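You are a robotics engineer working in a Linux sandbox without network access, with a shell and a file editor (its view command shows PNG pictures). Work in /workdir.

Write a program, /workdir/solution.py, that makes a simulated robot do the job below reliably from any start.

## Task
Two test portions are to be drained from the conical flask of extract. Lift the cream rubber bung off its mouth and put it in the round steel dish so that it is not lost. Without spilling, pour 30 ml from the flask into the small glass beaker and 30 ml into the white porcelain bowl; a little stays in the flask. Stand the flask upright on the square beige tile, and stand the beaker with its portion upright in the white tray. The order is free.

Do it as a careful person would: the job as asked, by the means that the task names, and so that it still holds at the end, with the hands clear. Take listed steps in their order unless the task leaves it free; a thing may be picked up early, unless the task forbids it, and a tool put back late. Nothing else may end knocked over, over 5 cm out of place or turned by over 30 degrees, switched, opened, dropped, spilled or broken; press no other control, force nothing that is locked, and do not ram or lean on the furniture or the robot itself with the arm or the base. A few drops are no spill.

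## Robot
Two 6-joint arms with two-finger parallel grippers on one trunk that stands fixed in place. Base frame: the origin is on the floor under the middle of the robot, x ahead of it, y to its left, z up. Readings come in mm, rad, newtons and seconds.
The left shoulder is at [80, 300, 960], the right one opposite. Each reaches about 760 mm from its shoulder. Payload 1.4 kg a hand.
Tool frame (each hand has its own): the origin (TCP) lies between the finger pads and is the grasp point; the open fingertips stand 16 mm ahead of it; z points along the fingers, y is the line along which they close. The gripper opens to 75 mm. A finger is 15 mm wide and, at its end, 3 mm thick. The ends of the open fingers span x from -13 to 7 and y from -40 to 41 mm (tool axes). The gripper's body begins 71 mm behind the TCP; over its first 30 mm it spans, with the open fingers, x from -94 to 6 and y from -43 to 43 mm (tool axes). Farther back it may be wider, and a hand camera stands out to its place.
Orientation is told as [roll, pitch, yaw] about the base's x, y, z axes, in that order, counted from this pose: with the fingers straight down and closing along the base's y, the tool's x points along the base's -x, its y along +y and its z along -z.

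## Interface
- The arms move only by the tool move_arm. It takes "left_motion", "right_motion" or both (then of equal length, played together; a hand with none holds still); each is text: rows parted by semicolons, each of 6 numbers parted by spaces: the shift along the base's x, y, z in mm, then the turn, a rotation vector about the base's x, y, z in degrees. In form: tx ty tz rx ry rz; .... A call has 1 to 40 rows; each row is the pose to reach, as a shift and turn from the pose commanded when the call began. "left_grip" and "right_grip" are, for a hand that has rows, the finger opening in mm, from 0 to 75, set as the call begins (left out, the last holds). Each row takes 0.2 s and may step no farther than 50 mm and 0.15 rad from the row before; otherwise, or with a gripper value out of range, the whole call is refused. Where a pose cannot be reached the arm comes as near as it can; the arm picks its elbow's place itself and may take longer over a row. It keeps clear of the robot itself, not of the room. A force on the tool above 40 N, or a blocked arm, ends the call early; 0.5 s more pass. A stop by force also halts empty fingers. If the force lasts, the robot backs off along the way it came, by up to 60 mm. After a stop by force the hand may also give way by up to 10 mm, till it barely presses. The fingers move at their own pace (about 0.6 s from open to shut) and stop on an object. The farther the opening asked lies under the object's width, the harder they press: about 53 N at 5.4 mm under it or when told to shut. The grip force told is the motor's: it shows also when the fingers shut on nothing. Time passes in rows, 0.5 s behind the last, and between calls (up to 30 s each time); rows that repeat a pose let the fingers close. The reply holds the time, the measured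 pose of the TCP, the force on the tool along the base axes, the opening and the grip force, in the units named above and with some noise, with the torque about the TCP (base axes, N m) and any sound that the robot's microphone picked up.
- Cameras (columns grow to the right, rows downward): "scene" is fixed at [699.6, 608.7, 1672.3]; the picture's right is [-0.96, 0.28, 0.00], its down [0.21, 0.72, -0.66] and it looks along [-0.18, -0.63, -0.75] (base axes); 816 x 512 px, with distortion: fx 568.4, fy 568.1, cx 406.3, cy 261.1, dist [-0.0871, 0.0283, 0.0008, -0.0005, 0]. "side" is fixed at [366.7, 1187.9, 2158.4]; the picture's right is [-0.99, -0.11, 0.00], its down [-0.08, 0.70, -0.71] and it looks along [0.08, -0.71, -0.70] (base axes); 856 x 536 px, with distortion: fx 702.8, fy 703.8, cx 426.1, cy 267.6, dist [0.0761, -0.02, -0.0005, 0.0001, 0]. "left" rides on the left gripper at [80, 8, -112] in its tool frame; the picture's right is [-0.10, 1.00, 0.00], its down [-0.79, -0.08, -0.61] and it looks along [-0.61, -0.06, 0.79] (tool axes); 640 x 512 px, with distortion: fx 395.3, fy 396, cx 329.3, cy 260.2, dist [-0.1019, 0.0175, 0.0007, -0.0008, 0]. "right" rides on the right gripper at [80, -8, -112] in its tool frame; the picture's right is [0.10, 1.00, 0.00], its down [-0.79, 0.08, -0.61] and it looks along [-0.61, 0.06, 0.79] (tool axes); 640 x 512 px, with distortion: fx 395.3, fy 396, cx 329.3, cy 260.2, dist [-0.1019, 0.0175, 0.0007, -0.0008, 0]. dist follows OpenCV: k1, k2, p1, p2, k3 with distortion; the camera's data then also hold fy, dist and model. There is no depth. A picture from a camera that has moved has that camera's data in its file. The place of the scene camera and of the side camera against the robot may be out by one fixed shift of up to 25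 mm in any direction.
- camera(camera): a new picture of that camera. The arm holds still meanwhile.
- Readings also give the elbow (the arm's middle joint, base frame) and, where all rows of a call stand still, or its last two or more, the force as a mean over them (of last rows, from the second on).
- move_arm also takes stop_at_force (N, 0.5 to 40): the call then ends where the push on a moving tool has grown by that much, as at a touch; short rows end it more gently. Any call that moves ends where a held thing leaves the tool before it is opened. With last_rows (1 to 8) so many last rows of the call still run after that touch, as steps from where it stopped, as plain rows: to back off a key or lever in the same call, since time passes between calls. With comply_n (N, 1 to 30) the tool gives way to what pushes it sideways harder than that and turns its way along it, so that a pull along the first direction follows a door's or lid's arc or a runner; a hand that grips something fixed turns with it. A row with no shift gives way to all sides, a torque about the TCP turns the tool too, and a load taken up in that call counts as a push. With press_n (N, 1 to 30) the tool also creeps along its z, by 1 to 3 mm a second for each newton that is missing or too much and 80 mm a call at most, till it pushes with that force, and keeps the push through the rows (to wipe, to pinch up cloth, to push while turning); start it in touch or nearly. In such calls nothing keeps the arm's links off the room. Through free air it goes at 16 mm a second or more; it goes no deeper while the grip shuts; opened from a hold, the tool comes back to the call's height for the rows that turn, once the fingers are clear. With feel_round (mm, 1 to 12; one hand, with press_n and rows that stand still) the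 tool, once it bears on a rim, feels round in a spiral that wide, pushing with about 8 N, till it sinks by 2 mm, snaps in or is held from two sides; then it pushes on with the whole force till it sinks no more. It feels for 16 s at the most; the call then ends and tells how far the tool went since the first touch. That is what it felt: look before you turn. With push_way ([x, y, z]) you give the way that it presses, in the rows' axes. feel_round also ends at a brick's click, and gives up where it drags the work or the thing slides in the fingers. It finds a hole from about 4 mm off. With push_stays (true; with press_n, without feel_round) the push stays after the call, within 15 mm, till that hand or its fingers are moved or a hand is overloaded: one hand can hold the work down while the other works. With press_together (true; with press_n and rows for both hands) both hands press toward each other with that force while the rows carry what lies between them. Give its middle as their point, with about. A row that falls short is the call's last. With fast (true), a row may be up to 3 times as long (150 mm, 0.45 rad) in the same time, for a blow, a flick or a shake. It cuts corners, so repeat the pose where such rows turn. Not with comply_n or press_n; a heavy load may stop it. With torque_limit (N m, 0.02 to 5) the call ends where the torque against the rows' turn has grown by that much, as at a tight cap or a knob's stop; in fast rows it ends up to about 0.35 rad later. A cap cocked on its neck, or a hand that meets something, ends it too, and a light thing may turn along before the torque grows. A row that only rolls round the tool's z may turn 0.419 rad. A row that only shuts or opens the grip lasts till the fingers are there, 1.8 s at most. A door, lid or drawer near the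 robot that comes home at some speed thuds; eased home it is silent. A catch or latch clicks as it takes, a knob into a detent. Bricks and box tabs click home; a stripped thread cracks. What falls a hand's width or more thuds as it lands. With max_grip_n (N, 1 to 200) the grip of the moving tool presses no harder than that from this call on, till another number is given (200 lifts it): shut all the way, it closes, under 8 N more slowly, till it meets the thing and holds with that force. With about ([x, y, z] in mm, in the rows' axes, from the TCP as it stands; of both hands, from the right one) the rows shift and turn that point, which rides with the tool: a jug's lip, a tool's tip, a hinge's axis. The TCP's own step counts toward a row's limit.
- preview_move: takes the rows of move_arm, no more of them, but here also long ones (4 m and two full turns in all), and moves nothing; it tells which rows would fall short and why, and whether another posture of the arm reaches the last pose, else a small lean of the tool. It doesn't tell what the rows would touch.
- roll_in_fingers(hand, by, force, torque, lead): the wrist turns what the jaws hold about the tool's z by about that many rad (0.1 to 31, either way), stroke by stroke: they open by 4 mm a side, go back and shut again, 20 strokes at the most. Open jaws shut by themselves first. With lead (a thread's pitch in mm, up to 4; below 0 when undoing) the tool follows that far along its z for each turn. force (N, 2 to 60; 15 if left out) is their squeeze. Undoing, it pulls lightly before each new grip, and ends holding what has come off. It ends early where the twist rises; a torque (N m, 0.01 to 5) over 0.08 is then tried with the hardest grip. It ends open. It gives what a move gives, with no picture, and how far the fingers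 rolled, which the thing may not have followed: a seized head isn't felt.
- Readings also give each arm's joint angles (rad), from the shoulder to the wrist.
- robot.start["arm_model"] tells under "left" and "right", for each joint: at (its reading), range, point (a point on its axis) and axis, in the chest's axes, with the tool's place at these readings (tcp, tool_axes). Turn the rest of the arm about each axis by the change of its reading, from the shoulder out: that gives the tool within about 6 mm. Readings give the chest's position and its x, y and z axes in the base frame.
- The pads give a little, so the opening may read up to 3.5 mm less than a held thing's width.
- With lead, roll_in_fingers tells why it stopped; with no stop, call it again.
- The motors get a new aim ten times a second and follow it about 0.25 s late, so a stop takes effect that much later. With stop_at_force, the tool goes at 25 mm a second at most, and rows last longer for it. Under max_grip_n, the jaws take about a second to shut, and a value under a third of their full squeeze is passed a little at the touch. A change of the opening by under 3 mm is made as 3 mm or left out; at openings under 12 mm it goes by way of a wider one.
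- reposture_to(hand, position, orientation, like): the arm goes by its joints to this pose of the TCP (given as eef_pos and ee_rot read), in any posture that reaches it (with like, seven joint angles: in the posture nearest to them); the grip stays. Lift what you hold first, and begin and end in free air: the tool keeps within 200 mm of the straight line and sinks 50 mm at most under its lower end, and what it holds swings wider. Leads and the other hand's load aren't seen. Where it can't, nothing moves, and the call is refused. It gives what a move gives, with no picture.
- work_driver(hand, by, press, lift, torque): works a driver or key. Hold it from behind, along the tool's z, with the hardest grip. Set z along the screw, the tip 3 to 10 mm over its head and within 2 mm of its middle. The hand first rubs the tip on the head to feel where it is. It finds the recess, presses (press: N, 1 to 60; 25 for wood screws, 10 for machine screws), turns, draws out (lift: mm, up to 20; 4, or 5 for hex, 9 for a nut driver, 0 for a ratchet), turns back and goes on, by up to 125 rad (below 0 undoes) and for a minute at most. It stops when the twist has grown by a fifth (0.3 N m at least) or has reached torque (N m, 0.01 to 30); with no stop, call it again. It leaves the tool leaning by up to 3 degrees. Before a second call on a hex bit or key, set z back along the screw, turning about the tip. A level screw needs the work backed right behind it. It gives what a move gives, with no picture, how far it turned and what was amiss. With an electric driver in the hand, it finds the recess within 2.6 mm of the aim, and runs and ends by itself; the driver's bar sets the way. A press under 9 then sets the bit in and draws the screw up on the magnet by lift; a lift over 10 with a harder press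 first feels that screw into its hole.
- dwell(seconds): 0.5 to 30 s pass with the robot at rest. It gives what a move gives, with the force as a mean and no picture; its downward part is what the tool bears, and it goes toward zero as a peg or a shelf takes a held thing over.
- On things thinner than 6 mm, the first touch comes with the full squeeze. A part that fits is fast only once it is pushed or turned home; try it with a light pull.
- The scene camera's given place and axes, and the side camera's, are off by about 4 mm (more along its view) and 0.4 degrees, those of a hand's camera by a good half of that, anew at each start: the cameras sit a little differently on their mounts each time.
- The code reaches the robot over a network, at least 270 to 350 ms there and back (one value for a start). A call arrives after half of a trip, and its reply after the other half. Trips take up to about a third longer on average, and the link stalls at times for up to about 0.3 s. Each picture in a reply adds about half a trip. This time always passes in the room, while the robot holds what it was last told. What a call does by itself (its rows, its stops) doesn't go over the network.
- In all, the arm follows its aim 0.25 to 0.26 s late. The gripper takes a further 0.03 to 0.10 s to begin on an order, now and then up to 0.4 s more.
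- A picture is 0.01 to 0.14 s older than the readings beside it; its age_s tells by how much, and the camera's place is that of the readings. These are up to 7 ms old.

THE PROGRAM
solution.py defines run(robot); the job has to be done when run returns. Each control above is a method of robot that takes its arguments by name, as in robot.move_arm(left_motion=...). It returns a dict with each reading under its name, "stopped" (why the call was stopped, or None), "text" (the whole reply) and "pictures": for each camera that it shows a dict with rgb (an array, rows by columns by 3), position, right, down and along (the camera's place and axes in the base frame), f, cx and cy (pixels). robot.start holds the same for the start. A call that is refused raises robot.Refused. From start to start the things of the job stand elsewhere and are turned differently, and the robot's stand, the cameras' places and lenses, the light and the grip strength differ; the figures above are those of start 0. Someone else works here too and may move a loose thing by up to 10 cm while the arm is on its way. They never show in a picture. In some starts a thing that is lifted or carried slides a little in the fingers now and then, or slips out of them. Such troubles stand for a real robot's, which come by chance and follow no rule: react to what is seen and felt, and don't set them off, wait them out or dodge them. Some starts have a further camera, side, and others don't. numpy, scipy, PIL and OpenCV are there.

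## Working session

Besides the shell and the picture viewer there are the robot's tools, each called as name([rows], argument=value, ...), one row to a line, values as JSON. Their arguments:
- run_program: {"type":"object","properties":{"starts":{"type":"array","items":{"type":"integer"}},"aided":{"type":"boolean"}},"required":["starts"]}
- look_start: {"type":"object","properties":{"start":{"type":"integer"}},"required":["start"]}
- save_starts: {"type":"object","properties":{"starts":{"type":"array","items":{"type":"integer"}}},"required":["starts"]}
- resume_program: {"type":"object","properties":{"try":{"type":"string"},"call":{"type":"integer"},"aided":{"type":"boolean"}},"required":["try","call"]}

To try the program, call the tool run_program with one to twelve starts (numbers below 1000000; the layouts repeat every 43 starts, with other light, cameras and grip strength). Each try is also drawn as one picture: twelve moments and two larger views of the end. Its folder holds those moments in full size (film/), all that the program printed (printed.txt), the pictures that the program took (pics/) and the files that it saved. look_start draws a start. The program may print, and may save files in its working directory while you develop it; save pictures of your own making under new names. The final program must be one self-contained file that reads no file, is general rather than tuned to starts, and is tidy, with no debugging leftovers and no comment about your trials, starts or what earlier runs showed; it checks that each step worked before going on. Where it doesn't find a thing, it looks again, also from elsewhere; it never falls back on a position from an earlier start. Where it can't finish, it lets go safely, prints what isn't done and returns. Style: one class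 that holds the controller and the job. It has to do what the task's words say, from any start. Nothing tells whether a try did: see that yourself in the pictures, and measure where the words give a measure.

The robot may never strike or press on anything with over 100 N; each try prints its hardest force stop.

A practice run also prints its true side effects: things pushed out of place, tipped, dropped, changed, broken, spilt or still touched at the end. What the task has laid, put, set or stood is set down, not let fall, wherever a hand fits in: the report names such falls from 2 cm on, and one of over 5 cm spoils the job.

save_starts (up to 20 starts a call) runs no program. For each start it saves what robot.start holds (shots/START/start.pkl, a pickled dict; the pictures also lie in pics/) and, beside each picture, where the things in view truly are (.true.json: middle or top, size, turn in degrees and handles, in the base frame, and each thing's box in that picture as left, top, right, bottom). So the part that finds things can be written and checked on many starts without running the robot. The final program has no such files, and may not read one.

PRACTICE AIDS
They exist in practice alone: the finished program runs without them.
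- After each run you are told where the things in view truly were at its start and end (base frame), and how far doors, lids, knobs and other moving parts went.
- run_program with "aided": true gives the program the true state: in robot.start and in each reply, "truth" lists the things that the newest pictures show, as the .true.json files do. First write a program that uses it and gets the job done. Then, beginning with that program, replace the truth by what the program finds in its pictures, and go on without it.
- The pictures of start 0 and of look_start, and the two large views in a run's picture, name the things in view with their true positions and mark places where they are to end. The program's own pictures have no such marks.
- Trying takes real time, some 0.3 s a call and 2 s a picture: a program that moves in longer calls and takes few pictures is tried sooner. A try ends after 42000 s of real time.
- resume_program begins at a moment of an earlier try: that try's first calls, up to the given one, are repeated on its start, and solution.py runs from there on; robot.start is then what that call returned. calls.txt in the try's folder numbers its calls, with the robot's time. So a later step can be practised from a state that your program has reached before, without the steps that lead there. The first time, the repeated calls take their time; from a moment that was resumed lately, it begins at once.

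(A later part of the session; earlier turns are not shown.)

run_program(starts=[0,15,18,1,27,24,13,25,12,5,31,8], aided=true)

```text
start 0: the program ran to its end; ended at 456 s after 300 calls; force stops 0; side effects: beaker filtrate is still touched; picture: runs/012_start0/film.png
truly, at the start (base frame, mm): rubber bung middle [719.0, -63.0, 939.0], turned -20.0 degrees; steel weighing dish middle [492.0, -269.0, 805.0], turned 89.0 degrees; conical flask middle [720.0, -63.0, 857.0], turned -20.0 degrees; small beaker middle [580.0, 75.0, 824.0], turned -83.0 degrees; evaporating dish middle [509.0, -52.0, 805.0], turned -70.0 degrees; cooling tile middle [693.0, -253.0, 794.0], turned -158.0 degrees; enamel tray middle [714.0, 233.0, 799.0], turned -174.0 degrees; moisture analyser power switch middle [676.0, 390.0, 833.0], turned to -0.0 degrees (shut 0.0, open 24.0); moisture analyser stop key middle [697.0, 395.0, 865.0], slid to -0.0 (shut 0.0, open 3.0); moisture analyser start key middle [720.0, 395.0, 865.0], slid to -0.0 (shut 0.0, open 3.0); weighing left drawer middle [625.0, 327.0, 576.0], slid to 0.0 (shut 0.0, open 360.0)
truly, at the end (base frame, mm): rubber bung middle [493.0, -270.0, 805.0], turned -40.0 degrees; steel weighing dish middle [494.0, -269.0, 805.0], turned 89.0 degrees; conical flask middle [695.0, -257.0, 869.0], turned -36.0 degrees; small beaker middle [580.0, 75.0, 824.0], turned -83.0 degrees; evaporating dish middle [509.0, -52.0, 805.0], turned -70.0 degrees; cooling tile middle [693.0, -253.0, 794.0], turned -158.0 degrees; enamel tray middle [714.0, 233.0, 799.0], turned -174.0 degrees; weighing right drawer middle [625.0, -68.0, 576.0], slid to 0.0 (shut 0.0, open 360.0); moisture analyser power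 switch middle [676.0, 390.0, 833.0], turned to -0.0 degrees (shut 0.0, open 24.0); moisture analyser stop key middle [697.0, 395.0, 865.0], slid to -0.0 (shut 0.0, open 3.0); moisture analyser start key middle [720.0, 395.0, 865.0], slid to -0.0 (shut 0.0, open 3.0); weighing left drawer middle [625.0, 327.0, 576.0], slid to 0.0 (shut 0.0, open 360.0); field soil clod middle [1001.0, 150.0, 797.0], turned 0.0 degrees
truly, parts that move: moisture analyser power switch turns from 0 (shut) to 24 (open) degrees: -0 at the start, -0 to -0 on the way, -0 at the end; moisture analyser stop key slides from 0 (shut) to 3 (open) mm: -0 at the start, -0 to -0 on the way, -0 at the end; moisture analyser start key slides from 0 (shut) to 3 (open) mm: -0 at the start, -0 to -0 on the way, -0 at the end; weighing left drawer slides from 0 (shut) to 360 (open) mm: 0 at the start, 0 to 0 on the way, 0 at the end; weighing right drawer slides from 0 (shut) to 360 (open) mm: 0 at the start, 0 to 0 on the way, 0 at the end; moisture analyser lid turns from 0 (shut) to 85 (open) degrees: -0 at the start, -0 to -0 on the way, -0 at the end
^^^^^^^^^^^^^^^^^^^^^^^^^^^^^^^^^^^
  File "solution.py", line 1660, in g
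    r=f(**k); s.note(r); s.npic+=name=='camera'
           ~~~~~~~~~~~~^^
    nap()
    ~~~^^
       ~~~~~~~~~~~~~^^^^^^^^^^^^^^^^^^^^
  File "solution.py", line 1758, in boom
    def boom(*a): raise RuntimeError('watchdog')
                  ^^^^^^^^^^^^^^^^^^^^^^^^^^^^^^
RuntimeError: watchdog

start 15: the program ran to its end; ended at 492 s after 311 calls; force stops 0; side effects: dish tipped; spilled 35 ml or g; dish was pushed out of place; dish is still touched; something was spilt; picture: runs/012_start15/film.png
truly, at the start (base frame, mm): rubber bung middle [690.0, 70.0, 939.0], turned -40.0 degrees; steel weighing dish middle [481.0, -187.0, 805.0], turned 154.0 degrees; conical flask middle [691.0, 69.0, 857.0], turned -40.0 degrees; small beaker middle [540.0, 133.0, 824.0], turned 97.0 degrees; evaporating dish middle [496.0, 11.0, 805.0], turned -68.0 degrees; cooling tile middle [668.0, -137.0, 794.0], turned -142.0 degrees; enamel tray middle [650.0, 270.0, 799.0], turned 0.0 degrees; moisture analyser power switch middle [676.0, 440.0, 833.0], turned to -0.0 degrees (shut 0.0, open 24.0); moisture analyser stop key middle [697.0, 445.0, 865.0], slid to -0.0 (shut 0.0, open 3.0); moisture analyser start key middle [720.0, 445.0, 865.0], slid to -0.0 (shut 0.0, open 3.0); weighing left drawer middle [625.0, 377.0, 576.0], slid to 0.0 (shut 0.0, open 360.0)
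truly, at the end (base frame, mm): rubber bung middle [471.0, -192.0, 805.0], turned -52.0 degrees; steel weighing dish middle [480.0, -189.0, 805.0], turned 155.0 degrees; conical flask middle [669.0, -139.0, 869.0], turned -56.0 degrees; small beaker middle [655.0, 274.0, 828.0], turned 114.0 degrees; evaporating dish middle [518.0, 39.0, 882.0], turned -41.0 degrees; cooling tile middle [668.0, -137.0, 794.0], turned -142.0 degrees; enamel tray middle [650.0, 270.0, 799.0], turned 0.0 degrees; weighing right drawer middle [625.0, -18.0, 576.0], slid to 0.0 (shut 0.0, open 360.0); moisture analyser power switch middle [676.0, 440.0, 833.0], turned to -0.0 degrees (shut 0.0, open 24.0); moisture analyser stop key middle [697.0, 445.0, 865.0], slid to -0.0 (shut 0.0, open 3.0)
truly, parts that move: moisture analyser power switch turns from 0 (shut) to 24 (open) degrees: -0 at the start, -0 to -0 on the way, -0 at the end; moisture analyser stop key slides from 0 (shut) to 3 (open) mm: -0 at the start, -0 to -0 on the way, -0 at the end; moisture analyser start key slides from 0 (shut) to 3 (open) mm: -0 at the start, -0 to -0 on the way, -0 at the end; weighing left drawer slides from 0 (shut) to 360 (open) mm: 0 at the start, 0 to 0 on the way, 0 at the end; weighing right drawer slides from 0 (shut) to 360 (open) mm: 0 at the start, 0 to 0 on the way, 0 at the end; moisture analyser lid turns from 0 (shut) to 85 (open) degrees: -0 at the start, -0 to -0 on the way, -0 at the end
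^^^^^^^^^^^^^^^^^^^^^^^^^^^^^^^^^^^
  File "solution.py", line 1660, in g
    r=f(**k); s.note(r); s.npic+=name=='camera'
           ~~~~~~~~~~~~^^
    nap()
    ~~~^^
       ~~~~~~~~~~~~~^^^^^^^^^^^^^^^^^^^^
  File "solution.py", line 1758, in boom
    def boom(*a): raise RuntimeError('watchdog')
                  ^^^^^^^^^^^^^^^^^^^^^^^^^^^^^^
RuntimeError: watchdog

start 18: the program ran to its end; ended at 392 s after 260 calls; force stops 0; side effects: beaker filtrate tipped; spilled 8 ml or g; beaker filtrate is still touched; something was spilt; picture: runs/012_start18/film.png
truly, at the start (base frame, mm): rubber bung middle [676.0, 32.0, 939.0], turned -30.0 degrees; steel weighing dish middle [503.0, -188.0, 805.0], turned -99.0 degrees; conical flask middle [677.0, 31.0, 857.0], turned -30.0 degrees; small beaker middle [555.0, 165.0, 824.0], turned -180.0 degrees; evaporating dish middle [531.0, 29.0, 805.0], turned -20.0 degrees; cooling tile middle [711.0, -129.0, 794.0], turned -79.0 degrees; enamel tray middle [728.0, 240.0, 799.0], turned -87.0 degrees; moisture analyser power switch middle [676.0, 440.0, 833.0], turned to -0.0 degrees (shut 0.0, open 24.0); moisture analyser stop key middle [697.0, 445.0, 865.0], slid to -0.0 (shut 0.0, open 3.0); moisture analyser start key middle [720.0, 445.0, 865.0], slid to -0.0 (shut 0.0, open 3.0); weighing left drawer middle [625.0, 377.0, 576.0], slid to 0.0 (shut 0.0, open 360.0)
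truly, at the end (base frame, mm): rubber bung middle [500.0, -188.0, 805.0], turned -48.0 degrees; steel weighing dish middle [505.0, -188.0, 805.0], turned -101.0 degrees; conical flask middle [715.0, -132.0, 869.0], turned -43.0 degrees; small beaker middle [544.0, 156.0, 925.0], turned 170.0 degrees; evaporating dish middle [531.0, 29.0, 805.0], turned -20.0 degrees; cooling tile middle [711.0, -129.0, 794.0], turned -79.0 degrees; enamel tray middle [728.0, 240.0, 799.0], turned -87.0 degrees; moisture analyser power switch middle [676.0, 440.0, 833.0], turned to -0.0 degrees (shut 0.0, open 24.0); moisture analyser stop key middle [697.0, 445.0, 865.0], slid to -0.0 (shut 0.0, open 3.0); moisture analyser start key middle [720.0, 445.0, 865.0], slid to -0.0 (shut 0.0, open 3.0); weighing right drawer middle [625.0, -18.0, 576.0], slid to 0.0 (shut 0.0, open 360.0); weighing left drawer middle [625.0, 377.0, 576.0], slid to 0.0 (shut 0.0, open 360.0)
truly, parts that move: moisture analyser power switch turns from 0 (shut) to 24 (open) degrees: -0 at the start, -0 to -0 on the way, -0 at the end; moisture analyser stop key slides from 0 (shut) to 3 (open) mm: -0 at the start, -0 to -0 on the way, -0 at the end; moisture analyser start key slides from 0 (shut) to 3 (open) mm: -0 at the start, -0 to -0 on the way, -0 at the end; weighing left drawer slides from 0 (shut) to 360 (open) mm: 0 at the start, 0 to 0 on the way, 0 at the end; weighing right drawer slides from 0 (shut) to 360 (open) mm: 0 at the start, 0 to 0 on the way, 0 at the end; moisture analyser lid turns from 0 (shut) to 85 (open) degrees: -0 at the start, -0 to -0 on the way, -0 at the end

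start 1: the program ran to its end; ended at 492 s after 309 calls; force stops 0; side effects: spilled 7 ml or g; something was spilt; picture: runs/012_start1/film.png
truly, at the start (base frame, mm): rubber bung middle [696.0, -9.0, 939.0], turned -161.0 degrees; steel weighing dish middle [490.0, -151.0, 805.0], turned -63.0 degrees; conical flask middle [695.0, -9.0, 857.0], turned -161.0 degrees; small beaker middle [518.0, 63.0, 824.0], turned -81.0 degrees; evaporating dish middle [510.0, -30.0, 805.0], turned 0.0 degrees; cooling tile middle [691.0, -166.0, 794.0], turned -173.0 degrees; enamel tray middle [688.0, 215.0, 799.0], turned 178.0 degrees; moisture analyser power switch middle [676.0, 390.0, 833.0], turned to -0.0 degrees (shut 0.0, open 24.0); moisture analyser stop key middle [697.0, 395.0, 865.0], slid to -0.0 (shut 0.0, open 3.0); moisture analyser start key middle [720.0, 395.0, 865.0], slid to -0.0 (shut 0.0, open 3.0); weighing left drawer middle [625.0, 327.0, 576.0], slid to 0.0 (shut 0.0, open 360.0); weighing right drawer middle [625.0, -68.0, 576.0], slid to 0.0 (shut 0.0, open 360.0)
truly, at the end (base frame, mm): rubber bung middle [495.0, -152.0, 805.0], turned -157.0 degrees; steel weighing dish middle [493.0, -151.0, 805.0], turned -61.0 degrees; conical flask middle [693.0, -166.0, 869.0], turned -174.0 degrees; small beaker middle [690.0, 246.0, 828.0], turned -104.0 degrees; evaporating dish middle [510.0, -30.0, 805.0], turned 0.0 degrees; cooling tile middle [691.0, -166.0, 794.0], turned -173.0 degrees; enamel tray middle [688.0, 215.0, 799.0], turned 178.0 degrees; moisture analyser power switch middle [676.0, 390.0, 833.0], turned to -0.0 degrees (shut 0.0, open 24.0); moisture analyser stop key middle [697.0, 395.0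, 865.0], slid to -0.0 (shut 0.0, open 3.0); moisture analyser start key middle [720.0, 395.0, 865.0], slid to -0.0 (shut 0.0, open 3.0)
truly, parts that move: moisture analyser power switch turns from 0 (shut) to 24 (open) degrees: -0 at the start, -0 to -0 on the way, -0 at the end; moisture analyser stop key slides from 0 (shut) to 3 (open) mm: -0 at the start, -0 to -0 on the way, -0 at the end; moisture analyser start key slides from 0 (shut) to 3 (open) mm: -0 at the start, -0 to -0 on the way, -0 at the end; weighing left drawer slides from 0 (shut) to 360 (open) mm: 0 at the start, 0 to 0 on the way, 0 at the end; weighing right drawer slides from 0 (shut) to 360 (open) mm: 0 at the start, 0 to 0 on the way, 0 at the end; moisture analyser lid turns from 0 (shut) to 85 (open) degrees: -0 at the start, -0 to -0 on the way, -0 at the end
le "solution.py", line 1748, in script
    j.withdraw('left'); j.serve(); j.withdraw('left')
                        ~~~~~~~^^
  File "solution.py", line 1629, in serve
    self.carry("left", "beaker", lambda: self.stand("left", "tray"), self.fits_tray)
    ~~~~~~~~~~^^^^^^^^^^^^^^^^^^^^^^^^^^^^^^^^^^^^^^^^^^^^^^^^^^^^^^^^^^^^^^^^^^^^^^
  File "solution.py", line 1712, in g
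    try: r=f(s,*a,**k)
           ~^^^^^^^^^^
  File "solution.py", line 1349, in carry
    raise RuntimeError(f"the {name} is not to be seen standing anywhere")
RuntimeError: the beaker is not to be seen standing anywhere

start 27: the program ran to its end; ended at 349 s after 213 calls; force stops 0; side effects: spilled 6 ml or g; something was spilt; picture: runs/012_start27/film.png
truly, at the start (base frame, mm): rubber bung middle [644.0, -75.0, 939.0], turned 43.0 degrees; steel weighing dish middle [475.0, -328.0, 805.0], turned 87.0 degrees; conical flask middle [645.0, -74.0, 857.0], turned 44.0 degrees; small beaker middle [506.0, 11.0, 824.0], turned -167.0 degrees; evaporating dish middle [492.0, -85.0, 805.0], turned -99.0 degrees; cooling tile middle [644.0, -233.0, 794.0], turned 79.0 degrees; enamel tray middle [650.0, 170.0, 799.0], turned 0.0 degrees; moisture analyser power switch middle [676.0, 340.0, 833.0], turned to -0.0 degrees (shut 0.0, open 24.0); moisture analyser stop key middle [697.0, 345.0, 865.0], slid to -0.0 (shut 0.0, open 3.0); moisture analyser start key middle [720.0, 345.0, 865.0], slid to -0.0 (shut 0.0, open 3.0); weighing left drawer middle [625.0, 277.0, 576.0], slid to 0.0 (shut 0.0, open 360.0); field soil clod middle [581.0, 650.0, 801.0], turned 10.0 degrees; moisture tin middle [580.0, 650.0, 802.0], turned -90.0 degrees; weighing right drawer middle [625.0, -118.0, 576.0], slid to 0.0 (shut 0.0, open 360.0)
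truly, at the end (base frame, mm): rubber bung middle [476.0, -331.0, 805.0], turned 18.0 degrees; steel weighing dish middle [478.0, -328.0, 805.0], turned 87.0 degrees; conical flask middle [641.0, -223.0, 869.0], turned 33.0 degrees; small beaker middle [506.0, 11.0, 824.0], turned -167.0 degrees; evaporating dish middle [492.0, -85.0, 805.0], turned -99.0 degrees; cooling tile middle [644.0, -233.0, 794.0], turned 79.0 degrees; enamel tray middle [650.0, 170.0, 799.0], turned 0.0 degrees; weighing right drawer middle [625.0, -118.0, 576.0], slid to 0.0 (shut 0.0, open 360.0); moisture analyser power switch middle [676.0, 340.0, 833.0], turned to -0.0 degrees (shut 0.0, open 24.0); moisture analyser stop key middle [697.0, 345.0, 865.0], slid to -0.0 (shut 0.0, open 3.0); moisture analyser start key middle [720.0, 345.0, 865.0], slid to -0.0 (shut 0.0, open 3.0); weighing left drawer middle [625.0, 277.0, 576.0], slid to 0.0 (shut 0.0, open 360.0)
truly, parts that move: moisture analyser power switch turns from 0 (shut) to 24 (open) degrees: -0 at the start, -0 to -0 on the way, -0 at the end; moisture analyser stop key slides from 0 (shut) to 3 (open) mm: -0 at the start, -0 to -0 on the way, -0 at the end; moisture analyser start key slides from 0 (shut) to 3 (open) mm: -0 at the start, -0 to -0 on the way, -0 at the end; weighing left drawer slides from 0 (shut) to 360 (open) mm: 0 at the start, 0 to 0 on the way, 0 at the end; weighing right drawer slides from 0 (shut) to 360 (open) mm: 0 at the start, 0 to 0 on the way, 0 at the end; moisture analyser lid turns from 0 (shut) to 85 (open) degrees: -0 at the start, -0 to -0 on the way, -0 at the end
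given up: watchdog
ms + aims[-1:] * rest, **options)
           ~~~~~~~~~^^^^^^^^^^^^^^^^^^^^^^^^^^^^^^^^^^^^^^^^^^
  File "solution.py", line 1703, in send
    r=Job.send(s,hand,aims,**o)
  File "solution.py", line 963, in send
    self.loosen(hand + " joints", 0.3 * DEG * np.sqrt(np.linalg.norm(self.readings(hand) - before)))
                                                                     ~~~~~~~~~~~~~^^^^^^
  File "solution.py", line 565, in readings
    return np.array(self.reply[hand + "_joint angles"], float)[JOINTS]
                    ~~~~~~~~~~^^^^^^^^^^^^^^^^^^^^^^^^
KeyError: 'left_joint angles'

start 24: the program ran to its end; ended at 453 s after 290 calls; force stops 0; side effects: none; picture: runs/012_start24/film.png
truly, at the start (base frame, mm): rubber bung middle [709.0, 61.0, 939.0], turned -95.0 degrees; steel weighing dish middle [482.0, -178.0, 805.0], turned 149.0 degrees; conical flask middle [709.0, 60.0, 857.0], turned -95.0 degrees; small beaker middle [595.0, 80.0, 824.0], turned -107.0 degrees; evaporating dish middle [493.0, -34.0, 805.0], turned 142.0 degrees; cooling tile middle [715.0, -195.0, 794.0], turned 13.0 degrees; enamel tray middle [650.0, 220.0, 799.0], turned 0.0 degrees; moisture analyser power switch middle [676.0, 390.0, 833.0], turned to -0.0 degrees (shut 0.0, open 24.0); moisture analyser stop key middle [697.0, 395.0, 865.0], slid to -0.0 (shut 0.0, open 3.0); moisture analyser start key middle [720.0, 395.0, 865.0], slid to -0.0 (shut 0.0, open 3.0); weighing left drawer middle [625.0, 327.0, 576.0], slid to 0.0 (shut 0.0, open 360.0); weighing right drawer middle [625.0, -68.0, 576.0], slid to 0.0 (shut 0.0, open 360.0)
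truly, at the end (base frame, mm): rubber bung middle [474.0, -183.0, 805.0], turned -113.0 degrees; steel weighing dish middle [482.0, -179.0, 805.0], turned 149.0 degrees; conical flask middle [716.0, -199.0, 869.0], turned -116.0 degrees; small beaker middle [655.0, 221.0, 828.0], turned -91.0 degrees; evaporating dish middle [493.0, -34.0, 805.0], turned 142.0 degrees; cooling tile middle [715.0, -195.0, 794.0], turned 13.0 degrees; enamel tray middle [650.0, 220.0, 799.0], turned 0.0 degrees; moisture analyser power switch middle [676.0, 390.0, 833.0], turned to -0.0 degrees (shut 0.0, open 24.0); moisture analyser stop key middle [697.0, 395.0, 865.0], slid to -0.0 (shut 0.0, open 3.0); moisture analyser start key middle [720.0, 395.0, 865.0], slid to -0.0 (shut 0.0, open 3.0)
truly, parts that move: moisture analyser power switch turns from 0 (shut) to 24 (open) degrees: -0 at the start, -0 to -0 on the way, -0 at the end; moisture analyser stop key slides from 0 (shut) to 3 (open) mm: -0 at the start, -0 to -0 on the way, -0 at the end; moisture analyser start key slides from 0 (shut) to 3 (open) mm: -0 at the start, -0 to -0 on the way, -0 at the end; weighing left drawer slides from 0 (shut) to 360 (open) mm: 0 at the start, 0 to 0 on the way, 0 at the end; weighing right drawer slides from 0 (shut) to 360 (open) mm: 0 at the start, 0 to 0 on the way, 0 at the end; moisture analyser lid turns from 0 (shut) to 85 (open) degrees: -0 at the start, -0 to -0 on the way, -0 at the end
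given up: the beaker is not to be seen standing anywhere
the beaker is not in its place on the tray; the bowl holds 40 ml; the beaker holds 26 ml

start 13: the program ran to its end; ended at 610 s after 380 calls; force stops 0; side effects: spilled 5 ml or g; something was spilt; picture: runs/012_start13/film.png
truly, at the start (base frame, mm): rubber bung middle [773.0, 12.0, 939.0], turned 105.0 degrees; steel weighing dish middle [532.0, -193.0, 805.0], turned -42.0 degrees; conical flask middle [773.0, 13.0, 857.0], turned 105.0 degrees; small beaker middle [558.0, 114.0, 824.0], turned 1.0 degrees; evaporating dish middle [639.0, 31.0, 805.0], turned 89.0 degrees; cooling tile middle [717.0, -139.0, 794.0], turned 171.0 degrees; enamel tray middle [700.0, 270.0, 799.0], turned 0.0 degrees; moisture analyser power switch middle [726.0, 440.0, 833.0], turned to -0.0 degrees (shut 0.0, open 24.0); moisture analyser stop key middle [747.0, 445.0, 865.0], slid to -0.0 (shut 0.0, open 3.0); moisture analyser start key middle [770.0, 445.0, 865.0], slid to -0.0 (shut 0.0, open 3.0); weighing left drawer middle [675.0, 377.0, 576.0], slid to 0.0 (shut 0.0, open 360.0)
truly, at the end (base frame, mm): rubber bung middle [525.0, -197.0, 805.0], turned 78.0 degrees; steel weighing dish middle [531.0, -195.0, 805.0], turned -42.0 degrees; conical flask middle [718.0, -140.0, 869.0], turned 79.0 degrees; small beaker middle [705.0, 276.0, 828.0], turned 20.0 degrees; evaporating dish middle [639.0, 31.0, 805.0], turned 89.0 degrees; cooling tile middle [717.0, -139.0, 794.0], turned 171.0 degrees; enamel tray middle [700.0, 270.0, 799.0], turned 0.0 degrees
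truly, parts that move: moisture analyser power switch turns from 0 (shut) to 24 (open) degrees: -0 at the start, -0 to -0 on the way, -0 at the end; moisture analyser stop key slides from 0 (shut) to 3 (open) mm: -0 at the start, -0 to -0 on the way, -0 at the end; moisture analyser start key slides from 0 (shut) to 3 (open) mm: -0 at the start, -0 to -0 on the way, -0 at the end; weighing left drawer slides from 0 (shut) to 360 (open) mm: 0 at the start, 0 to 0 on the way, 0 at the end; weighing right drawer slides from 0 (shut) to 360 (open) mm: 0 at the start, 0 to 0 on the way, 0 at the end; moisture analyser lid turns from 0 (shut) to 85 (open) degrees: -0 at the start, -0 to -0 on the way, -0 at the end
given up: the beaker is not to be seen standing anywhere
the beaker is not in its place on the tray; the bowl holds 38 ml

start 25: the program ran to its end; ended at 516 s after 298 calls; force stops 0; side effects: flask is still touched; picture: runs/012_start25/film.png
truly, at the start (base frame, mm): rubber bung middle [806.0, 106.0, 939.0], turned -140.0 degrees; steel weighing dish middle [538.0, -151.0, 805.0], turned 63.0 degrees; conical flask middle [805.0, 105.0, 857.0], turned -139.0 degrees; small beaker middle [693.0, 122.0, 824.0], turned 179.0 degrees; evaporating dish middle [552.0, 32.0, 805.0], turned -52.0 degrees; cooling tile middle [792.0, -206.0, 794.0], turned 1.0 degrees; enamel tray middle [640.0, 279.0, 799.0], turned -176.0 degrees; moisture analyser power switch middle [726.0, 440.0, 833.0], turned to -0.0 degrees (shut 0.0, open 24.0); moisture analyser stop key middle [747.0, 445.0, 865.0], slid to -0.0 (shut 0.0, open 3.0); moisture analyser start key middle [770.0, 445.0, 865.0], slid to -0.0 (shut 0.0, open 3.0); weighing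 left drawer middle [675.0, 377.0, 576.0], slid to 0.0 (shut 0.0, open 360.0)
truly, at the end (base frame, mm): rubber bung middle [534.0, -153.0, 805.0], turned 173.0 degrees; steel weighing dish middle [538.0, -151.0, 805.0], turned 62.0 degrees; conical flask middle [713.0, 42.0, 982.0], turned -144.0 degrees; small beaker middle [699.0, 61.0, 824.0], turned 160.0 degrees; evaporating dish middle [552.0, 32.0, 805.0], turned -52.0 degrees; cooling tile middle [792.0, -206.0, 794.0], turned 1.0 degrees; enamel tray middle [640.0, 279.0, 799.0], turned -176.0 degrees; moisture analyser power switch middle [726.0, 440.0, 833.0], turned to -0.0 degrees (shut 0.0, open 24.0); moisture analyser stop key middle [747.0, 445.0, 865.0], slid to -0.0 (shut 0.0, open 3.0); moisture analyser start key middle [770.0, 445.0, 865.0], slid to -0.0 (shut 0.0, open 3.0); weighing left drawer middle [675.0, 377.0, 576.0], slid to 0.0 (shut 0.0, open 360.0); weighing right drawer middle [675.0, -18.0, 576.0], slid to 0.0 (shut 0.0, open 360.0); clipboard middle [1050.0, -70.0, 797.0], turned -86.0 degrees; field soil clod middle [1051.0, 200.0, 797.0], turned 0.0 degrees
truly, parts that move: moisture analyser power switch turns from 0 (shut) to 24 (open) degrees: -0 at the start, -0 to -0 on the way, -0 at the end; moisture analyser stop key slides from 0 (shut) to 3 (open) mm: -0 at the start, -0 to -0 on the way, -0 at the end; moisture analyser start key slides from 0 (shut) to 3 (open) mm: -0 at the start, -0 to -0 on the way, -0 at the end; weighing left drawer slides from 0 (shut) to 360 (open) mm: 0 at the start, 0 to 0 on the way, 0 at the end; weighing right drawer slides from 0 (shut) to 360 (open) mm: 0 at the start, 0 to 0 on the way, 0 at the end; moisture analyser lid turns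 from 0 (shut) to 85 (open) degrees: -0 at the start, -0 to -0 on the way, -0 at the end
given up: watchdog
ms + aims[-1:] * rest, **options)
           ~~~~~~~~~^^^^^^^^^^^^^^^^^^^^^^^^^^^^^^^^^^^^^^^^^^
  File "solution.py", line 1703, in send
    r=Job.send(s,hand,aims,**o)
  File "solution.py", line 963, in send
    self.loosen(hand + " joints", 0.3 * DEG * np.sqrt(np.linalg.norm(self.readings(hand) - before)))
                                                                     ~~~~~~~~~~~~~^^^^^^
  File "solution.py", line 565, in readings
    return np.array(self.reply[hand + "_joint angles"], float)[JOINTS]
                    ~~~~~~~~~~^^^^^^^^^^^^^^^^^^^^^^^^
KeyError: 'left_joint angles'

start 12: the program ran to its end; ended at 446 s after 281 calls; force stops 0; side effects: beaker filtrate is still touched; picture: runs/012_start12/film.png
truly, at the start (base frame, mm): rubber bung middle [753.0, 42.0, 939.0], turned -83.0 degrees; steel weighing dish middle [486.0, -157.0, 805.0], turned 15.0 degrees; conical flask middle [753.0, 41.0, 857.0], turned -83.0 degrees; small beaker middle [612.0, 87.0, 824.0], turned 3.0 degrees; evaporating dish middle [580.0, -1.0, 805.0], turned -5.0 degrees; cooling tile middle [686.0, -214.0, 794.0], turned 148.0 degrees; enamel tray middle [565.0, 278.0, 799.0], turned -91.0 degrees; moisture analyser power switch middle [676.0, 390.0, 833.0], turned to -0.0 degrees (shut 0.0, open 24.0); moisture analyser stop key middle [697.0, 395.0, 865.0], slid to -0.0 (shut 0.0, open 3.0); moisture analyser start key middle [720.0, 395.0, 865.0], slid to -0.0 (shut 0.0, open 3.0); weighing left drawer middle [625.0, 327.0, 576.0], slid to 0.0 (shut 0.0, open 360.0); moisture tin middle [580.0, 700.0, 802.0], turned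 -90.0 degrees; weighing right drawer middle [625.0, -68.0, 576.0], slid to 0.0 (shut 0.0, open 360.0)
truly, at the end (base frame, mm): rubber bung middle [478.0, -157.0, 805.0], turned -115.0 degrees; steel weighing dish middle [487.0, -156.0, 805.0], turned 14.0 degrees; conical flask middle [687.0, -217.0, 869.0], turned -118.0 degrees; small beaker middle [603.0, 90.0, 860.0], turned 3.0 degrees; evaporating dish middle [580.0, -1.0, 805.0], turned -5.0 degrees; cooling tile middle [686.0, -214.0, 794.0], turned 148.0 degrees; enamel tray middle [565.0, 278.0, 799.0], turned -91.0 degrees; moisture analyser power switch middle [676.0, 390.0, 833.0], turned to -0.0 degrees (shut 0.0, open 24.0); moisture analyser stop key middle [697.0, 395.0, 865.0], slid to -0.0 (shut 0.0, open 3.0); moisture analyser start key middle [720.0, 395.0, 865.0], slid to -0.0 (shut 0.0, open 3.0); weighing right drawer middle [625.0, -68.0, 576.0], slid to 0.0 (shut 0.0, open 360.0); weighing left drawer middle [625.0, 327.0, 576.0], slid to 0.0 (shut 0.0, open 360.0); field soil clod middle [1001.0, 150.0, 797.0], turned 0.0 degrees; moisture analyser lid middle [857.0, 450.0, 913.0], turned to -0.0 degrees (shut 0.0, open 85.0); moisture analyser middle [845.0, 450.0, 858.0], turned -90.0 degrees
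truly, parts that move: moisture analyser power switch turns from 0 (shut) to 24 (open) degrees: -0 at the start, -0 to -0 on the way, -0 at the end; moisture analyser stop key slides from 0 (shut) to 3 (open) mm: -0 at the start, -0 to -0 on the way, -0 at the end; moisture analyser start key slides from 0 (shut) to 3 (open) mm: -0 at the start, -0 to -0 on the way, -0 at the end; weighing left drawer slides from 0 (shut) to 360 (open) mm: 0 at the start, 0 to 0 on the way, 0 at the end; weighing right drawer slides from 0 (shut) to 360 (open) mm: 0 at the start, 0 to 0 on the way, 0 at the end; moisture analyser lid turns from 0 (shut) to 85 (open) degrees: -0 at the start, -0 to -0 on the way, -0 at the end
given up: watchdog
the beaker is not in its place on the tray; the bowl holds 35 ml

start 5: the program ran to its end; ended at 407 s after 262 calls; force stops 0; side effects: beaker filtrate tipped; spilled 25 ml or g; beaker filtrate is still touched; something was spilt; picture: runs/012_start5/film.png
truly, at the start (base frame, mm): rubber bung middle [721.0, 31.0, 939.0], turned 97.0 degrees; steel weighing dish middle [557.0, -89.0, 805.0], turned -82.0 degrees; conical flask middle [721.0, 32.0, 857.0], turned 97.0 degrees; small beaker middle [658.0, 121.0, 824.0], turned 10.0 degrees; evaporating dish middle [532.0, 24.0, 805.0], turned -175.0 degrees; cooling tile middle [729.0, -187.0, 794.0], turned 156.0 degrees; enamel tray middle [709.0, 286.0, 799.0], turned -177.0 degrees; moisture analyser power switch middle [726.0, 440.0, 833.0], turned to -0.0 degrees (shut 0.0, open 24.0); moisture analyser stop key middle [747.0, 445.0, 865.0], slid to -0.0 (shut 0.0, open 3.0); moisture analyser start key middle [770.0, 445.0, 865.0], slid to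 -0.0 (shut 0.0, open 3.0); weighing left drawer middle [675.0, 377.0, 576.0], slid to 0.0 (shut 0.0, open 360.0)
truly, at the end (base frame, mm): rubber bung middle [547.0, -92.0, 805.0], turned 88.0 degrees; steel weighing dish middle [557.0, -90.0, 805.0], turned -82.0 degrees; conical flask middle [732.0, -183.0, 869.0], turned 50.0 degrees; small beaker middle [644.0, 106.0, 927.0], turned -24.0 degrees; evaporating dish middle [532.0, 24.0, 805.0], turned -175.0 degrees; cooling tile middle [729.0, -187.0, 794.0], turned 156.0 degrees; enamel tray middle [709.0, 286.0, 799.0], turned -177.0 degrees; moisture analyser power switch middle [726.0, 440.0, 833.0], turned to -0.0 degrees (shut 0.0, open 24.0); moisture analyser stop key middle [747.0, 445.0, 865.0], slid to -0.0 (shut 0.0, open 3.0); moisture analyser start key middle [770.0, 445.0, 865.0], slid to -0.0 (shut 0.0, open 3.0); weighing right drawer middle [675.0, -18.0, 576.0], slid to 0.0 (shut 0.0, open 360.0); field soil clod middle [1051.0, 200.0, 797.0], turned 0.0 degrees; weighing left drawer middle [675.0, 377.0, 576.0], slid to 0.0 (shut 0.0, open 360.0)
truly, parts that move: moisture analyser power switch turns from 0 (shut) to 24 (open) degrees: -0 at the start, -0 to -0 on the way, -0 at the end; moisture analyser stop key slides from 0 (shut) to 3 (open) mm: -0 at the start, -0 to -0 on the way, -0 at the end; moisture analyser start key slides from 0 (shut) to 3 (open) mm: -0 at the start, -0 to -0 on the way, -0 at the end; weighing left drawer slides from 0 (shut) to 360 (open) mm: 0 at the start, 0 to 0 on the way, 0 at the end; weighing right drawer slides from 0 (shut) to 360 (open) mm: 0 at the start, 0 to 0 on the way, 0 at the end

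start 31: the program ran to its end; ended at 337 s after 200 calls; force stops 0; side effects: none; picture: runs/012_start31/film.png
truly, at the start (base frame, mm): rubber bung middle [733.0, 137.0, 939.0], turned -111.0 degrees; steel weighing dish middle [515.0, -14.0, 805.0], turned -75.0 degrees; conical flask middle [733.0, 136.0, 857.0], turned -111.0 degrees; small beaker middle [482.0, 289.0, 824.0], turned -32.0 degrees; evaporating dish middle [480.0, 179.0, 805.0], turned 103.0 degrees; cooling tile middle [707.0, -41.0, 794.0], turned -40.0 degrees; enamel tray middle [738.0, 390.0, 799.0], turned 2.0 degrees; moisture analyser power switch middle [676.0, 590.0, 833.0], turned to -0.0 degrees (shut 0.0, open 24.0); moisture analyser stop key middle [697.0, 595.0, 865.0], slid to -0.0 (shut 0.0, open 3.0); weighing right drawer middle [625.0, 132.0, 576.0], slid to 0.0 (shut 0.0, open 360.0); moisture analyser start key middle [720.0, 595.0, 865.0], slid to -0.0 (shut 0.0, open 3.0); weighing left drawer middle [625.0, 527.0, 576.0], slid to 0.0 (shut 0.0, open 360.0)
truly, at the end (base frame, mm): rubber bung middle [689.0, 155.0, 939.0], turned -110.0 degrees; steel weighing dish middle [515.0, -14.0, 805.0], turned -75.0 degrees; conical flask middle [679.0, 142.0, 857.0], turned -110.0 degrees; small beaker middle [736.0, 389.0, 828.0], turned -23.0 degrees; evaporating dish middle [480.0, 179.0, 805.0], turned 103.0 degrees; cooling tile middle [707.0, -41.0, 794.0], turned -40.0 degrees; enamel tray middle [738.0, 390.0, 799.0], turned 2.0 degrees
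truly, parts that move: moisture analyser power switch turns from 0 (shut) to 24 (open) degrees: -0 at the start, -0 to -0 on the way, -0 at the end; moisture analyser stop key slides from 0 (shut) to 3 (open) mm: -0 at the start, -0 to -0 on the way, -0 at the end; weighing right drawer slides from 0 (shut) to 360 (open) mm: 0 at the start, 0 to 0 on the way, 0 at the end; moisture analyser start key slides from 0 (shut) to 3 (open) mm: -0 at the start, -0 to -0 on the way, -0 at the end; weighing left drawer slides from 0 (shut) to 360 (open) mm: 0 at the start, 0 to 0 on the way, 0 at the end; moisture analyser lid turns from 0 (shut) to 85 (open) degrees: -0 at the start, -0 to -0 on the way, -0 at the end
the fingers missed the bung; taking it anew
the bung slipped out of the fingers; taking it anew
the fingers missed the bung; taking it anew
given up: the beaker is not to be seen standing anywhere
the bung is not in its place on the dish; the flask is not in its place on the tile; the beaker is not in its place on the tray; the bowl holds 0 ml; the beaker holds 0 ml

start 8: the program ran to its end; ended at 323 s after 205 calls; force stops 0; side effects: none; picture: runs/012_start8/film.png
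truly, at the start (base frame, mm): rubber bung middle [693.0, -17.0, 939.0], turned -59.0 degrees; steel weighing dish middle [536.0, -263.0, 805.0], turned -4.0 degrees; conical flask middle [694.0, -18.0, 857.0], turned -59.0 degrees; small beaker middle [531.0, 22.0, 824.0], turned -76.0 degrees; evaporating dish middle [497.0, -85.0, 805.0], turned -134.0 degrees; cooling tile middle [676.0, -309.0, 794.0], turned -4.0 degrees; enamel tray middle [650.0, 170.0, 799.0], turned 0.0 degrees; moisture analyser power switch middle [676.0, 340.0, 833.0], turned to -0.0 degrees (shut 0.0, open 24.0); moisture analyser stop key middle [697.0, 345.0, 865.0], slid to -0.0 (shut 0.0, open 3.0); moisture analyser start key middle [720.0, 345.0, 865.0], slid to -0.0 (shut 0.0, open 3.0); weighing left drawer middle [625.0, 277.0, 576.0], slid to 0.0 (shut 0.0, open 360.0); weighing right drawer middle [625.0, -118.0, 576.0], slid to 0.0 (shut 0.0, open 360.0)
truly, at the end (base frame, mm): rubber bung middle [541.0, -261.0, 805.0], turned -83.0 degrees; steel weighing dish middle [540.0, -263.0, 805.0], turned -4.0 degrees; conical flask middle [678.0, -310.0, 869.0], turned -88.0 degrees; small beaker middle [531.0, 22.0, 824.0], turned -76.0 degrees; evaporating dish middle [497.0, -85.0, 805.0], turned -134.0 degrees; cooling tile middle [676.0, -309.0, 794.0], turned -4.0 degrees; enamel tray middle [650.0, 170.0, 799.0], turned 0.0 degrees; moisture analyser power switch middle [676.0, 340.0, 833.0], turned to -0.0 degrees (shut 0.0, open 24.0); moisture analyser stop key middle [697.0, 345.0, 865.0], slid to -0.0 (shut 0.0, open 3.0); moisture analyser start key middle [720.0, 345.0, 865.0], slid to -0.0 (shut 0.0, open 3.0); weighing right drawer middle [625.0, -118.0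, 576.0], slid to 0.0 (shut 0.0, open 360.0)
truly, parts that move: moisture analyser power switch turns from 0 (shut) to 24 (open) degrees: -0 at the start, -0 to -0 on the way, -0 at the end; moisture analyser stop key slides from 0 (shut) to 3 (open) mm: -0 at the start, -0 to -0 on the way, -0 at the end; moisture analyser start key slides from 0 (shut) to 3 (open) mm: -0 at the start, -0 to -0 on the way, -0 at the end; weighing left drawer slides from 0 (shut) to 360 (open) mm: 0 at the start, 0 to 0 on the way, 0 at the end; weighing right drawer slides from 0 (shut) to 360 (open) mm: 0 at the start, 0 to 0 on the way, 0 at the end; moisture analyser lid turns from 0 (shut) to 85 (open) degrees: -0 at the start, -0 to -0 on the way, -0 at the end
^^^^^^^^^^^^^^^^^^^^^^^^^^^^^^^^^^^
  File "solution.py", line 1660, in g
    r=f(**k); s.note(r); s.npic+=name=='camera'
           ~~~~~~~~~~~~^^
    nap()
    ~~~^^
       ~~~~~~~~~~~~~^^^^^^^^^^^^^^^^^^^^
  File "solution.py", line 1758, in boom
    def boom(*a): raise RuntimeError('watchdog')
                  ^^^^^^^^^^^^^^^^^^^^^^^^^^^^^^
RuntimeError: watchdog
```

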